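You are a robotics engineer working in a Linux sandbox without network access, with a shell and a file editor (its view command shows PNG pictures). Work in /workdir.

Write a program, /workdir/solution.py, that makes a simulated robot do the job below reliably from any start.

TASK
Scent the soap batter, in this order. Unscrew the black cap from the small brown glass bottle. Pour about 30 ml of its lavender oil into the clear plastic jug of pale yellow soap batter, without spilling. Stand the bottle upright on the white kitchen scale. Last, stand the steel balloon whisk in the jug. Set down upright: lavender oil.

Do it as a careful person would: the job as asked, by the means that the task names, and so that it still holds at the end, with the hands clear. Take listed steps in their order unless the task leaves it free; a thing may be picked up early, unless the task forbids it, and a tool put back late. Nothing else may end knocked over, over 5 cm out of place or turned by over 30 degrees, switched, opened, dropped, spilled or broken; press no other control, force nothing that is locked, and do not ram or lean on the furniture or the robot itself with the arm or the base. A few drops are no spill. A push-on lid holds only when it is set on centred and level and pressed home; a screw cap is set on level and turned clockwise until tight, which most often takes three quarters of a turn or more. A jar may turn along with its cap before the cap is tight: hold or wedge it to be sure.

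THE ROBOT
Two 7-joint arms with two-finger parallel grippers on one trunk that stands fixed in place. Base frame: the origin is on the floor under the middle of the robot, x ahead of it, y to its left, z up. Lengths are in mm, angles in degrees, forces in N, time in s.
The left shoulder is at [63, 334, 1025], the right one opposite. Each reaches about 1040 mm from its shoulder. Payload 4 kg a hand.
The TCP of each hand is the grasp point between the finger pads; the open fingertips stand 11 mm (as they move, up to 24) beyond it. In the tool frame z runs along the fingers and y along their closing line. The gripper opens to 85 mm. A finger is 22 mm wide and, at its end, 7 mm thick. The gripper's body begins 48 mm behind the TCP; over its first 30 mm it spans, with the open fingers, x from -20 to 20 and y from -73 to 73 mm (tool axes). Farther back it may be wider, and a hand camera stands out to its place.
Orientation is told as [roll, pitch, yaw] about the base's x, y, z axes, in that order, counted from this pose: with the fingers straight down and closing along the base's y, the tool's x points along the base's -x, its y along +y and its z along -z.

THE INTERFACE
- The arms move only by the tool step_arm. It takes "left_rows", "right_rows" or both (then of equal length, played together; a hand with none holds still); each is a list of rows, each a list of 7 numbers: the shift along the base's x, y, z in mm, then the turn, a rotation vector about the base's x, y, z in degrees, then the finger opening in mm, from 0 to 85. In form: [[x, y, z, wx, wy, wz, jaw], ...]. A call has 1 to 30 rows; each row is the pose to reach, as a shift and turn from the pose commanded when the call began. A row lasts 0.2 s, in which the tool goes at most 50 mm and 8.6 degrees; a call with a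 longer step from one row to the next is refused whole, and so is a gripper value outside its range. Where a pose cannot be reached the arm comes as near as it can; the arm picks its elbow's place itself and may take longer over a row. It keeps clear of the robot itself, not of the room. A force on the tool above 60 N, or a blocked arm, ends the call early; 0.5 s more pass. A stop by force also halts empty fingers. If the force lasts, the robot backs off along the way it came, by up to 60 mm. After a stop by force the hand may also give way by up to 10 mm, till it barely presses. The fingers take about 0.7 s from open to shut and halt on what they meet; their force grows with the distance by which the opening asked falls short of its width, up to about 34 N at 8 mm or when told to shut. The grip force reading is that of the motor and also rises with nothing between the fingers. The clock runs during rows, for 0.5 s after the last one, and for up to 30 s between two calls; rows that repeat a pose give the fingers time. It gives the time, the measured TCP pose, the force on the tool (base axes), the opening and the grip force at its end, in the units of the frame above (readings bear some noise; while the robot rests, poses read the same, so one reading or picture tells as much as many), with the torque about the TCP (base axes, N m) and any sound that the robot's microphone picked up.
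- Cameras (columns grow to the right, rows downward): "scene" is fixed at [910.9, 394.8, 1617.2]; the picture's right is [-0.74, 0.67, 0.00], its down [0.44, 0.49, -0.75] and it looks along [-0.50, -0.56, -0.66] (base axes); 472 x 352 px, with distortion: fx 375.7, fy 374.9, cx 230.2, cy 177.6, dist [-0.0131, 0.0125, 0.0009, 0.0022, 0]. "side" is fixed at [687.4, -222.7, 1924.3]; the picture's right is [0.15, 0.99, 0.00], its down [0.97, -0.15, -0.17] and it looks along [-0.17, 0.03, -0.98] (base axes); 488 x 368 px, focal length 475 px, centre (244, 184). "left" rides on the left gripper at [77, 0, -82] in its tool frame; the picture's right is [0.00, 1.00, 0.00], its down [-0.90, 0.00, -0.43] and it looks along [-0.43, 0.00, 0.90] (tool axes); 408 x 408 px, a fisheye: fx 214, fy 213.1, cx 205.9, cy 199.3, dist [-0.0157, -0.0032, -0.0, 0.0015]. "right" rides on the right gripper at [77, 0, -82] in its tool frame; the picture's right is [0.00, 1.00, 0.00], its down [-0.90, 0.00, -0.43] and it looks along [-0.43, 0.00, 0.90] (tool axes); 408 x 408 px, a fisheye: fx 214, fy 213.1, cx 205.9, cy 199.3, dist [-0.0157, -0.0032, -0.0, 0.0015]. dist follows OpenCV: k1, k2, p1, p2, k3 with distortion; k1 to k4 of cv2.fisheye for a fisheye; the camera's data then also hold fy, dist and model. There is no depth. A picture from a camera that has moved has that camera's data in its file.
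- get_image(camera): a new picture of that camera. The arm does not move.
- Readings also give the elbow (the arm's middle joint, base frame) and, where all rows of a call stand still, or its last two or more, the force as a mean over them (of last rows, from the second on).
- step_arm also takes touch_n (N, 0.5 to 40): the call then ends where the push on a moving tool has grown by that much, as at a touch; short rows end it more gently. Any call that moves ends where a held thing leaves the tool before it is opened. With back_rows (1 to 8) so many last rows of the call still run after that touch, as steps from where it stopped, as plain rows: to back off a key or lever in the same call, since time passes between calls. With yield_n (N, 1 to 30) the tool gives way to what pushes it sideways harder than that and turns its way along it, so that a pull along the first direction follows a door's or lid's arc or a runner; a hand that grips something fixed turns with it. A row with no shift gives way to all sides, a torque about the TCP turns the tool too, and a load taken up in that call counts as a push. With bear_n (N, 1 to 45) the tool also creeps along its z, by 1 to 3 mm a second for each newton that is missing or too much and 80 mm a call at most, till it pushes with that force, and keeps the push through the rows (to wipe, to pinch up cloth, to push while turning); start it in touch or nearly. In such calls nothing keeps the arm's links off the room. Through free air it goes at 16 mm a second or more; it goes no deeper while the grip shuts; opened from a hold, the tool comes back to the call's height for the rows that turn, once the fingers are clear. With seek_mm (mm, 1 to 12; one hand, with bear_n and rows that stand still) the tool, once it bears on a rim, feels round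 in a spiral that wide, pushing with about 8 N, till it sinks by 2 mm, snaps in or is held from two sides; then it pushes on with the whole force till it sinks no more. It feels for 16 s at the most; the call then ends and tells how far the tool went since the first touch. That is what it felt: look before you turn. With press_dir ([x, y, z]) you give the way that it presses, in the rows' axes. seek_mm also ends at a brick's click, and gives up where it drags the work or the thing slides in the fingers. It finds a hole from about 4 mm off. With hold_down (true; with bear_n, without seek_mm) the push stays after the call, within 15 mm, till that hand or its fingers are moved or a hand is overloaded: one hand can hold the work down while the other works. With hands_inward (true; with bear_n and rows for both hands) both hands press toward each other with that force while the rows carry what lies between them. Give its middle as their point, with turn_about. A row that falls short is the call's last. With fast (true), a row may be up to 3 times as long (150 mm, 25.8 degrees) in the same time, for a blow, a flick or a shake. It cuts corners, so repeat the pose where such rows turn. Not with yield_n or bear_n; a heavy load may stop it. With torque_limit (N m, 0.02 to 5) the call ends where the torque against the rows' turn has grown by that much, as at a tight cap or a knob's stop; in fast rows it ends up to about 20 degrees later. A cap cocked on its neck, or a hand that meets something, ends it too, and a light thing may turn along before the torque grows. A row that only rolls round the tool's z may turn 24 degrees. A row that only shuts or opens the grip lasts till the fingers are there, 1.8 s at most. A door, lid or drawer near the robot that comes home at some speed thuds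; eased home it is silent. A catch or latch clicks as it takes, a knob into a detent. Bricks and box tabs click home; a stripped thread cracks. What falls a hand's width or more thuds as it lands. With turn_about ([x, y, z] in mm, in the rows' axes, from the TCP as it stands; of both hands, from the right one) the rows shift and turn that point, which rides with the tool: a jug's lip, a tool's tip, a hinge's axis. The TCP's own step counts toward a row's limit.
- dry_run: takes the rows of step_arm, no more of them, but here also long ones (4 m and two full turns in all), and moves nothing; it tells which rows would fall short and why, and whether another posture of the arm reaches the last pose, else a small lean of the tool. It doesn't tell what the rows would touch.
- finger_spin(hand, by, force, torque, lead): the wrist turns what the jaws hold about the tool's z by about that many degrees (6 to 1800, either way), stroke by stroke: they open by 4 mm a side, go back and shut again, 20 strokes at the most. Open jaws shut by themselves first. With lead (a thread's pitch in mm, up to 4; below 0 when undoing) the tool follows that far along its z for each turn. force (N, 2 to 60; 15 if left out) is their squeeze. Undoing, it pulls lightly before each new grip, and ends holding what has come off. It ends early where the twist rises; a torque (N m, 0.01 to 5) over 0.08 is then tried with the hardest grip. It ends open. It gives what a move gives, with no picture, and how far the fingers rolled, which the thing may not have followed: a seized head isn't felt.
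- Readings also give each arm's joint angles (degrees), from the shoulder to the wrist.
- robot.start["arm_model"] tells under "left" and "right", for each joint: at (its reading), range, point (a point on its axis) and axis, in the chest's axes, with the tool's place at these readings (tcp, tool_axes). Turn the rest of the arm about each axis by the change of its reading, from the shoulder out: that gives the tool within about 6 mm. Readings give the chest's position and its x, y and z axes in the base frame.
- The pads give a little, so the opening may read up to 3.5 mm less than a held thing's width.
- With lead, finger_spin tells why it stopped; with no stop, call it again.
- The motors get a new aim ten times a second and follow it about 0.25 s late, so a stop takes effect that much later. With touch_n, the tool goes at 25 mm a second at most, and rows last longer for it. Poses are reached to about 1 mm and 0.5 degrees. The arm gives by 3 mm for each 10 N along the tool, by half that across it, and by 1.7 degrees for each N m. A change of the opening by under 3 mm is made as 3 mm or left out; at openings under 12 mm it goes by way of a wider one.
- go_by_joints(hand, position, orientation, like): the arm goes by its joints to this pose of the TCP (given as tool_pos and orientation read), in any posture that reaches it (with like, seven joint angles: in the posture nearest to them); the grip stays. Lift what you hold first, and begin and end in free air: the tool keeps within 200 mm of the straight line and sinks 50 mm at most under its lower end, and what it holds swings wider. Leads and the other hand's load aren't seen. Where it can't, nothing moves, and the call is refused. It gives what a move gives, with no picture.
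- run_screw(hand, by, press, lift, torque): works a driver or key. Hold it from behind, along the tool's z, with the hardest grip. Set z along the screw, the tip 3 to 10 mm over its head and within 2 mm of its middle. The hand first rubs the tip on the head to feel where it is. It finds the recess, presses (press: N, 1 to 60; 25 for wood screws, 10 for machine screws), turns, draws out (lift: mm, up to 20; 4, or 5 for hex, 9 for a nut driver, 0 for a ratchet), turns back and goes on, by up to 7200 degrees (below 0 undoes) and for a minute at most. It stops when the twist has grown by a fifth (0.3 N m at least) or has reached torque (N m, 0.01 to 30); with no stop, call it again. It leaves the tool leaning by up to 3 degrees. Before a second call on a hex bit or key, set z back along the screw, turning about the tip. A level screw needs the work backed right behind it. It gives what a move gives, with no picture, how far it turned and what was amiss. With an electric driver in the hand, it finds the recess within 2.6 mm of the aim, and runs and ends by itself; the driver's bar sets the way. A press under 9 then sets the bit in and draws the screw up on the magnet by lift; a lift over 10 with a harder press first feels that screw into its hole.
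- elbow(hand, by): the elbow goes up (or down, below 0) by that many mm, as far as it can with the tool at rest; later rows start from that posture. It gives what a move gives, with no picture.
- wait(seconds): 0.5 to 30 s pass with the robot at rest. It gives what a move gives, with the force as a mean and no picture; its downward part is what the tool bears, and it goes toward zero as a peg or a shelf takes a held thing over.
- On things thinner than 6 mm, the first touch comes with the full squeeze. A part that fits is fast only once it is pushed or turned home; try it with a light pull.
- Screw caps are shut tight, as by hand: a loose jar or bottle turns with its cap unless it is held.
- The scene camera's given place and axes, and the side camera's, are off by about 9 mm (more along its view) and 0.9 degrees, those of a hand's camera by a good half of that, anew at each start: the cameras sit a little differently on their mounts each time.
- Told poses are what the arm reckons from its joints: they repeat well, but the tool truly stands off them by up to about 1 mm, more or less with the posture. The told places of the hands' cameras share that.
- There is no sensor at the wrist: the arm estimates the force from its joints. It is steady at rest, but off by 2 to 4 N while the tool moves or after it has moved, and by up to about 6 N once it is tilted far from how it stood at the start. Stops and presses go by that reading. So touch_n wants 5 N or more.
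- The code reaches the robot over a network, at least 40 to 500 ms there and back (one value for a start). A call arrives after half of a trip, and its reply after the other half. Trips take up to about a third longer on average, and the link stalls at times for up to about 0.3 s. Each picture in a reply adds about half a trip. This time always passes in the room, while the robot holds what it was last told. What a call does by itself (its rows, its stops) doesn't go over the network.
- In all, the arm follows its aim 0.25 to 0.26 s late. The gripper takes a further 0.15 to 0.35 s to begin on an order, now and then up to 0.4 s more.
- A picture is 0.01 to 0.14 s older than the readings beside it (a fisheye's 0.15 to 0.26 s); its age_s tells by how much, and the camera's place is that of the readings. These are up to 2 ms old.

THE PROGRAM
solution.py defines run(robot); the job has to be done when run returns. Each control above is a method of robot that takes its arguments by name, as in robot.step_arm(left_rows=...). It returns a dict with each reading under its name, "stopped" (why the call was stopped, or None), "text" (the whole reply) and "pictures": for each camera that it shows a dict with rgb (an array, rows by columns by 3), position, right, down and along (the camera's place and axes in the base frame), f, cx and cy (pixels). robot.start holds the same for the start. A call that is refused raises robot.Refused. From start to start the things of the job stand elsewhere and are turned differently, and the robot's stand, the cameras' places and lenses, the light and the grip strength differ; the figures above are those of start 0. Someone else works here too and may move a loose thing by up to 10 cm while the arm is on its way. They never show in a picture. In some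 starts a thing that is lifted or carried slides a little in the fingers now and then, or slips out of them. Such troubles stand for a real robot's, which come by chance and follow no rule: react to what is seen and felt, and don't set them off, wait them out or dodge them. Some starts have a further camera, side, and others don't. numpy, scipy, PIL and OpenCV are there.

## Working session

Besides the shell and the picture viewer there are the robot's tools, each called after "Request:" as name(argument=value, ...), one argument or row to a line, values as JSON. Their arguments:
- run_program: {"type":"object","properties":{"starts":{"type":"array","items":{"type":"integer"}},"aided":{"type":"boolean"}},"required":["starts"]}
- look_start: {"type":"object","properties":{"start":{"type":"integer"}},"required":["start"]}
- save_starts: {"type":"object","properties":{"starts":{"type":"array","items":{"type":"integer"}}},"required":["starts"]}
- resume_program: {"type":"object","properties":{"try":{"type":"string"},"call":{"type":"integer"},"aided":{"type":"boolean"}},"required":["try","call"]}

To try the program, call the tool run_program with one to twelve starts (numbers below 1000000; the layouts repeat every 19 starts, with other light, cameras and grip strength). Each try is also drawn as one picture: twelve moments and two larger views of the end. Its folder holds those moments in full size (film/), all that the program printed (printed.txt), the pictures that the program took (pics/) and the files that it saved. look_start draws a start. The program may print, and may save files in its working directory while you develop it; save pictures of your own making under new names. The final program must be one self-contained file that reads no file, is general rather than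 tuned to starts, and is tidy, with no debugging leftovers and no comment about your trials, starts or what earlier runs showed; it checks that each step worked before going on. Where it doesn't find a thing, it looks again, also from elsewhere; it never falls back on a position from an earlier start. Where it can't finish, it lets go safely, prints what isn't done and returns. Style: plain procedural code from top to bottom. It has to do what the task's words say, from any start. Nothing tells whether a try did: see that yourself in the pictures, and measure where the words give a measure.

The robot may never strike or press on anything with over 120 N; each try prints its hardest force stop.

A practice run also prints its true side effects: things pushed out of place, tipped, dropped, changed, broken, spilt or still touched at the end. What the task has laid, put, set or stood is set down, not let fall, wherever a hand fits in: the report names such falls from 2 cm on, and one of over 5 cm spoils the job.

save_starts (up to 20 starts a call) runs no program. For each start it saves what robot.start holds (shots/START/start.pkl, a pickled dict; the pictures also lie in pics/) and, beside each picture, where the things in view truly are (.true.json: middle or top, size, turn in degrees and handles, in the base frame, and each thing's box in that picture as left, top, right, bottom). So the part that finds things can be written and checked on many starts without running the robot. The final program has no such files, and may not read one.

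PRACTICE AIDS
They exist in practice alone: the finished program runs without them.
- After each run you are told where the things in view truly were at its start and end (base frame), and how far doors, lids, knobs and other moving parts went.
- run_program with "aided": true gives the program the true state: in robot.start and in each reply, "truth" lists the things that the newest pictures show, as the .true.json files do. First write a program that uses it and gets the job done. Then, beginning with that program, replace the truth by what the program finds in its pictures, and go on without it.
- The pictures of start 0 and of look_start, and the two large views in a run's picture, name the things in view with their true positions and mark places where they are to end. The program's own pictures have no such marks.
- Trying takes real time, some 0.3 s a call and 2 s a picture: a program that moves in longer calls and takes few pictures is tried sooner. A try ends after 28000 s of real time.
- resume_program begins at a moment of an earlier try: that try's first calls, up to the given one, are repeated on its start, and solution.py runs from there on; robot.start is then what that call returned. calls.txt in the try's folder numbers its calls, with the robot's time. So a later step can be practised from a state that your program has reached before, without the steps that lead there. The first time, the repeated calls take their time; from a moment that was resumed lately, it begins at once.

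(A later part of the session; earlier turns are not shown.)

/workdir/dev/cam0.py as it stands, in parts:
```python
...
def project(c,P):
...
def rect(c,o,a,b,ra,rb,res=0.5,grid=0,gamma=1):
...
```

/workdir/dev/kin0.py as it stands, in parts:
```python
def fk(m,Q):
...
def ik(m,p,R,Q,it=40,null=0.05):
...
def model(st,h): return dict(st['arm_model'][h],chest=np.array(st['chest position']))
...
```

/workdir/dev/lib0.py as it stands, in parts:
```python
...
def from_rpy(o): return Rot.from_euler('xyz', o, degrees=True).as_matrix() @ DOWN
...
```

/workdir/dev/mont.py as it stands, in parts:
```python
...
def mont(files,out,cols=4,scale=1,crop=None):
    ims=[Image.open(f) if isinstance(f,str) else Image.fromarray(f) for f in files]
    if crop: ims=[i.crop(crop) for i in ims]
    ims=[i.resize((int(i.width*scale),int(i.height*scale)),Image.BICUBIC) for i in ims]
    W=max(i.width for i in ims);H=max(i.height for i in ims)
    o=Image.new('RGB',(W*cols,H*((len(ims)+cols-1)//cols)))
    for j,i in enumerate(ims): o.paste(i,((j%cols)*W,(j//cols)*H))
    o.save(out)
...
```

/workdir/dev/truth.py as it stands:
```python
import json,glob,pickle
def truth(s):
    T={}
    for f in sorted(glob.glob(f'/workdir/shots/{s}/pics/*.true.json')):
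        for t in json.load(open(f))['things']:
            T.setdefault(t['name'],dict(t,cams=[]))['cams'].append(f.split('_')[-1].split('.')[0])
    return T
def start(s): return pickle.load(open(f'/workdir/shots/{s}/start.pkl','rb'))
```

Request:
run_program(
  starts=[3],
  aided=true,
)

```text
start 3: the program ran to its end; ended at 98 s after 53 calls; force stops 0; side effects: none; picture: runs/010_start3/film.png
truly, at the start (base frame, mm): lavender oil bottle middle [515.0, -17.0, 842.0], turned 62.0 degrees; plastic funnel jug middle [353.0, -72.0, 860.0], turned -93.0 degrees; kitchen scale pan top [448.0, 130.0, 818.0], turned -90.0 degrees; large balloon whisk middle [609.0, -236.0, 817.0], turned 54.0 degrees; kitchen scale tare button middle [344.0, 75.0, 819.0], slid to -0.0 (shut 0.0, open 2.0); lavender oil bottle cap middle [515.0, -17.0, 880.0], turned 62.0 degrees; kitchen scale middle [430.0, 130.0, 809.0], turned -90.0 degrees; steel measuring tablespoon middle [592.0, 89.0, 804.0], turned -82.0 degrees
truly, at the end (base frame, mm): lavender oil bottle middle [515.0, -17.0, 842.0], turned 62.0 degrees; plastic funnel jug middle [353.0, -71.0, 860.0], turned -93.0 degrees; kitchen scale pan top [448.0, 130.0, 818.0], turned -90.0 degrees; large balloon whisk middle [354.0, -41.0, 883.0], turned -95.0 degrees; lavender oil bottle cap middle [515.0, -17.0, 880.0], turned 62.0 degrees; kitchen scale tare button middle [344.0, 75.0, 819.0], slid to -0.0 (shut 0.0, open 2.0); alcohol spray bottle trigger middle [760.0, 181.0, 980.0], turned to -0.0 degrees (shut 0.0, open 20.0); kitchen scale middle [430.0, 130.0, 809.0], turned -90.0 degrees; steel measuring tablespoon middle [592.0, 89.0, 804.0], turned -82.0 degrees; alcohol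 spray bottle middle [760.0, 150.0, 912.0], turned -90.0 degrees
truly, parts that move: kitchen scale tare button slides from 0 (shut) to 2 (open) mm: -0 at the start, -0 to -0 on the way, -0 at the end; turbo button slides from 0 (shut) to 2 (open) mm: -0 at the start, -0 to -0 on the way, -0 at the end; blend button slides from 0 (shut) to 2 (open) mm: -0 at the start, -0 to -0 on the way, -0 at the end; mixing disc turns from 0 (shut) to 360 (open) degrees: 0 at the start, 0 to 0 on the way, 0 at the end; alcohol spray bottle trigger turns from 0 (shut) to 20 (open) degrees: -0 at the start, -0 to -0 on the way, -0 at the end
 19, 'foot_top_z': [903.0, 978.0]}
7 [   9.7   32.3    7.6   80.3   -4.1   67.6 -127.4] [  9.41964043  19.71638761  11.42307634 102.37498665  47.23899922
  -8.21823275 -85.4808462 ] [  9.73495364   9.6400816   14.16282568 125.88022769 101.88376856
 -83.95755527 -44.76102164] [[ 574. -284.  951.]
 [ 647. -350.  973.]
 [ 709. -375. 1025.]
 [ 744. -349. 1084.]
 [ 746. -306. 1117.]
 [ 705. -213. 1136.]
 [ 608. -121. 1136.]
 [ 464.  -58. 1131.]]
 right t 75.1 [690.4, -372.8, 1006.0] [-32.9, 11.8, 84.0] F [0.5, -0.7, 1.4] M [0.27, 0.13, 0.04] w 17.6 30.5 q [10.2, 26.6, 10.5, 90.3, 17.8, 33.0, -107.0]
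[  10.   27.    9.   90.   19.   33. -108.]
 right t 78.1 [745.7, -306.1, 1117.5] [-50.7, 45.3, 123.6] F [-1.9, -1.5, 2.4] M [0.23, 0.38, 0.2] w 17.6 30.7 q [8.1, 19.6, 9.6, 102.3, 44.4, -7.6, -82.6]
[  9.  20.  11. 102.  47.  -8. -85.]
 right t 80.6 [646.4, -149.2, 1137.8] [-33.2, 67.4, -176.4] F [0.5, -2.0, 3.1] M [0.08, 0.32, 0.52] w 17.6 30.8 q [6.4, 15.1, 8.8, 112.9, 72.1, -41.8, -66.5]
[ 10.  15.  13. 113.  72. -43. -67.]
 right t 83.4 [352.6, -43.6, 1135.7] [-0.8, 74.7, -90.6] F [0.1, -0.6, 2.8] M [-0.27, 0.02, 0.0] w 17.6 30.8 q [6.8, 9.6, 10.8, 125.4, 102.4, -83.3, -45.5]
[ 10.  10.  14. 126. 102. -84. -45.]
{'name': 'large balloon whisk', 'centre': [352.0, -49.0, 1074.0], 'size': [206.0, 46.0, 47.0], 'yaw': -90.0, 'tilt': 73, 'foot_top_z': [967.0, 1182.0]}
 right t 86.5 [351.7, -43.5, 986.0] [-0.2, 75.2, -90.3] F [0.2, -2.3, 1.8] M [0.06, 0.14, 0.22] w 17.1 31.0 q [5.2, 33.9, 10.5, 135.9, 95.0, -81.8, -10.4]
STOPPED stopped in row 1 (right hand): the force on the tool changed by as much as was asked; the commanded pose now lies on the row's line, as far along as the tool got
 right t 88.5 [352.3, -43.4, 961.7] [0.0, 75.1, -90.1] F [0.3, 0.2, 3.3] M [-0.54, 0.17, -0.06] w 17.1 30.8 q [5.5, 38.6, 10.9, 136.2, 93.8, -82.2, -5.4]
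{'name': 'large balloon whisk', 'centre': [352.0, -51.0, 901.0], 'size': [206.0, 46.0, 47.0], 'yaw': -90.0, 'tilt': 73, 'foot_top_z': [793.0, 1009.0]}
[352.72069997 -84.44811385 804.22535597]
{'name': 'large balloon whisk', 'centre': [354.0, -41.0, 883.0], 'size': [206.0, 46.0, 47.0], 'yaw': -95.0, 'tilt': 72, 'foot_top_z': [786.0, 979.0]}
{'name': 'large balloon whisk', 'centre': [354.0, -41.0, 883.0], 'size': [206.0, 46.0, 47.0], 'yaw': -95.0, 'tilt': 72, 'foot_top_z': [786.0, 979.0]}
{'name': 'large balloon whisk', 'centre': [354.0, -41.0, 883.0], 'size': [206.0, 46.0, 47.0], 'yaw': -95.0, 'tilt': 72, 'foot_top_z': [786.0, 979.0]}
```

```bash
cd /workdir && python3 -c "
import pickle,sys; sys.path.insert(0,'dev'); from mont import mont; from cam0 import *
P=pickle.load(open('runs/010_start3/pics.pkl','rb'))
mont([p['rgb'] for p in P[1:3]+P[4:]],'dev/a.png',4)
exec(open('dev/lib0.py').read()); exec(open('dev/kin0.py').read())
from truth import *
np.set_printoptions(precision=1,suppress=True,linewidth=200)
L=[l for l in pickle.load(open('runs/010_start3/log.pkl','rb')) if l[0]=='left']; m=model(start(3),'left')
for a,b in zip(L[1:],L[2:]):
    q,e,pts=ik(m,b[3],b[4],a[2]); print(b[2],'minnorm diff',b[2]-q[0],'elbow',fk(m,b[2])[2][0,3],pts[0,3])
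"
```

```text
[-13.   10.5 -17.8 127.3  70.3 -28.7 -49.5] minnorm diff [-2.9  0.2 -3.3 -0.1 -0.4  0.7  0.6] elbow [ 131.6  352.4 1438.9] [ 131.4  348.4 1439.1]
[-13.6   7.  -19.5 123.   83.4 -26.6 -65.8] minnorm diff [ 0.5 -0.   0.5  0.   0.2 -0.1 -0.2] elbow [ 106.5  347.2 1442.7] [ 106.6  347.6 1442.6]
[ -9.7   4.6 -22.4 122.5  85.  -14.2 -82.7] minnorm diff [ 0.  -0.  -0.1  0.  -0.3  0.1  0.3] elbow [  89.9  341.1 1444.4] [  90.2  341.1 1444.4]
[-14.1   2.8 -18.6 127.   82.8 -21.4 -75.7] minnorm diff [ 0.2 -0.1  0.2  0.  -0.   0.1  0. ] elbow [  76.6  340.1 1445.1] [  77.1  340.2 1445.1]
[-21.3  13.4 -12.9 112.8 112.8 -51.2 -78.6] minnorm diff [ 0.5  0.   0.7 -0.  -0.1 -0.2  0.1] elbow [ 147.6  370.1 1434.4] [ 147.2  370.8 1434.4]
[-13.    6.7 -17.1 114.5 112.2 -43.5 -89.4] minnorm diff [ 0.2 -0.   0.2 -0.  -0.1  0.  -0. ] elbow [ 104.8  346.2 1442.9] [ 104.9  346.4 1442.9]
[ -41.8   -1.3  -67.1  118.7  175.2  -10.6 -175.4] minnorm diff [-0.2  0.1 -0.3 -0.1  0.2 -0.  -0.4] elbow [  42.4  326.6 1445.3] [  42.   326.4 1445.3]
[-103.5  -19.2  -98.2  112.   103.8  -36.2 -102.8] minnorm diff [-79.4 -27.5 -54.4  -0.5 -71.2 -25.5  63.1] elbow [  81.4  186.7 1420.1] [ 108.9  359.7 1441.7]
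[-149.5  -28.9 -120.8  115.3   79.9  -86.4  -63.6] minnorm diff [-0.3  0.2 -0.6  0.   0.1  0.3  0.2] elbow [ 231.8  211.5 1390.5] [ 232.5  209.9 1389.6]
[-153.3  -35.3 -123.   115.3   76.5  -90.1  -59.3] minnorm diff [ 0.2 -0.3  0.4 -0.1 -0.1 -0.4 -0.1] elbow [ 274.3  205.3 1365.1] [ 273.2  206.7 1366.4]
[-142.1  -28.8 -117.7  117.4   78.5  -73.4  -68.5] minnorm diff [-0.5  0.3 -0.8  0.   0.2  0.5  0.3] elbow [ 214.9  190.9 1390.8] [ 215.5  188.3 1389.5]
[-127.1  -21.2 -114.3  121.8   77.8  -61.8  -71. ] minnorm diff [ 0.3 -0.3  0.5 -0.   0.  -0.4 -0.2] elbow [ 143.6  195.7 1415. ] [ 143.1  197.5 1415.7]
[-95.8 -20.8 -98.3 124.1  67.4 -32.6 -70.6] minnorm diff [ 3.6 -4.4  7.4 -0.1  3.2 -5.1 -5.3] elbow [  63.2  174.2 1415.9] [  67.3  204.5 1426.6]
[-106.5  -23.4 -100.4  126.1   66.3  -42.   -65.6] minnorm diff [-0.1  0.1 -0.2  0.  -0.2  0.2  0.2] elbow [  96.8  160.6 1408.5] [  96.8  159.7 1408.1]
[-116.6  -34.3 -100.6  134.9   49.6  -70.3  -38.4] minnorm diff [ 0.8 -1.8  2.2 -0.1  0.5 -1.8 -1.7] elbow [ 157.   107.6 1368.9] [ 154.7  118.5 1376.3]
[-118.4  -39.9 -104.9  137.    43.2  -74.5  -36.4] minnorm diff [-0.1 -0.  -0.  -0.   0.1 -0.   0. ] elbow [ 178.9   82.1 1343.6] [ 178.5   82.  1343.7]
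[-130.6  -37.4 -111.8  133.9   53.7  -81.9  -46.6] minnorm diff [ 0.2 -0.5  0.6 -0.   0.1 -0.6 -0.4] elbow [ 218.7  123.3 1355.5] [ 217.7  125.9 1357.6]
[-146.5  -37.3 -109.8  137.    66.4  -94.6  -39.9] minnorm diff [-0.2  0.2 -0.4 -0.1  0.   0.3  0.1] elbow [ 269.   175.1 1355.9] [ 269.3  173.9 1355.1]
[-149.8  -41.  -114.1  141.8   58.7 -102.1  -33.5] minnorm diff [-0.  -0.2  0.1  0.  -0.1 -0.3 -0. ] elbow [ 295.2  176.6 1338.5] [ 294.2  177.1 1339.5]
[-132.9  -39.  -107.8  145.    51.2  -95.8  -38.6] minnorm diff [ 2.2 -3.2  4.8  0.   0.3 -3.4 -3.1] elbow [ 233.5  123.3 1348. ] [ 227.8  143.1 1362.7]
[-133.1  -39.1 -107.9  145.1   51.1  -96.   -38.5] minnorm diff [-0.1 -0.  -0.   0.1  0.  -0.   0. ] elbow [ 234.6  123.5 1347.5] [ 234.1  123.2 1347.6]
[-118.7  -52.8  -86.1  145.    48.9 -105.1  -57.6] minnorm diff [  4.4 -17.5  19.3   0.    1.  -17.  -16.9] elbow [ 212.9   27.3 1274.1] [ 184.2  115.1 1364.9]
[-97.2 -55.1 -72.5 142.4  51.7 -78.4 -59.3] minnorm diff [ 0.7  2.2 -1.7 -0.  -0.6  2.4  2.1] elbow [  94.   -17.  1260.6] [  99.7  -25.3 1246.9]
[-108.9  -32.1  -81.   145.1   58.6  -73.7  -36.6] minnorm diff [ 3.8 13.7 -9.9  0.1 -3.9 15.9 10.1] elbow [ 124.   110.  1377.9] [ 169.4   44.2 1313.8]
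```

View /workdir/dev/a.png

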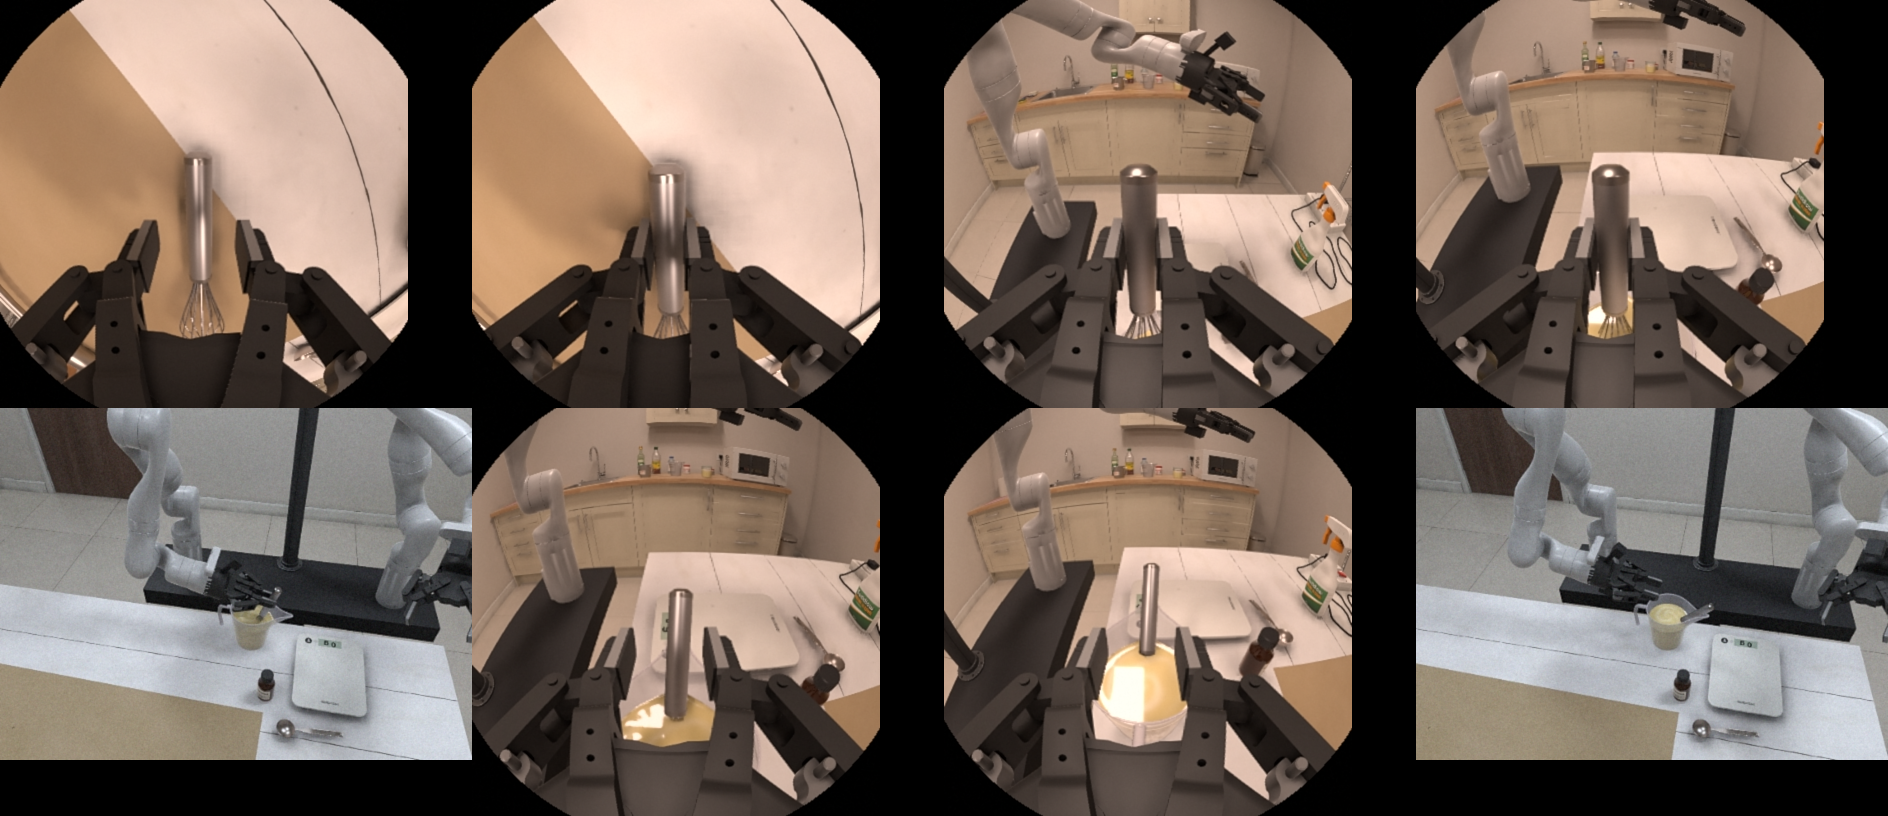

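```bash
cd /workdir && python3 -c "
import pickle,sys; sys.path.insert(0,'dev'); from mont import mont; from cam0 import *
exec(open('dev/lib0.py').read())
P=pickle.load(open('runs/002_start0/pics.pkl','rb')); Q=pickle.load(open('runs/010_start3/pics.pkl','rb'))
ims=[]
for p in (P[3],P[7],Q[0]):
    h=p['cam']; t=np.array(p['state'][h+'_tool_pos']); R=from_rpy(p['state'][h+'_orientation'])
    print(R.T@(p['position']-t), R.T@p['along'])
    im=cv2.resize((255*(p['rgb']/255.)**.7).astype(np.uint8),None,fx=4,fy=4,interpolation=cv2.INTER_CUBIC)
    for s in (-1,1):
        pts=np.array([[11,49.5,-20],[11,49.5,11],[11,42.5,11],[-11,42.5,11],[-11,42.5,-26]])*[1,s,1]
        cv2.polylines(im,[np.int32((project(p,pts@R.T+t)+.5)*4)],False,(255,0,0))
    ims.append(im[840:1500,200:1450])
Z=pickle.load(open('runs/006_start0/pics.pkl','rb'))[0]
b=np.array([532,-468,800.]); d=b-Z['position']; d[2]=0; d/=np.linalg.norm(d); print(Z['position'])
ims.append(rect(Z,b,np.cross(d,[0,0,1]),[0,0,-1],(-120,120),(-170,40),0.33,20))
mont(ims,'dev/a.png',2,.75)"
```

```text
[ 76.37588137  -0.88344078 -81.19842534] [-0.42787385  0.00515467  0.90374023]
[ 77.24410379   0.36543442 -82.06530867] [-0.43087158  0.00264927  0.90234936]
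[ 76.64848221  -0.46628891 -81.9360284 ] [-4.29996295e-01  8.37809154e-04  9.02860285e-01]
[ 371.4 -614.4 1050.3]
```

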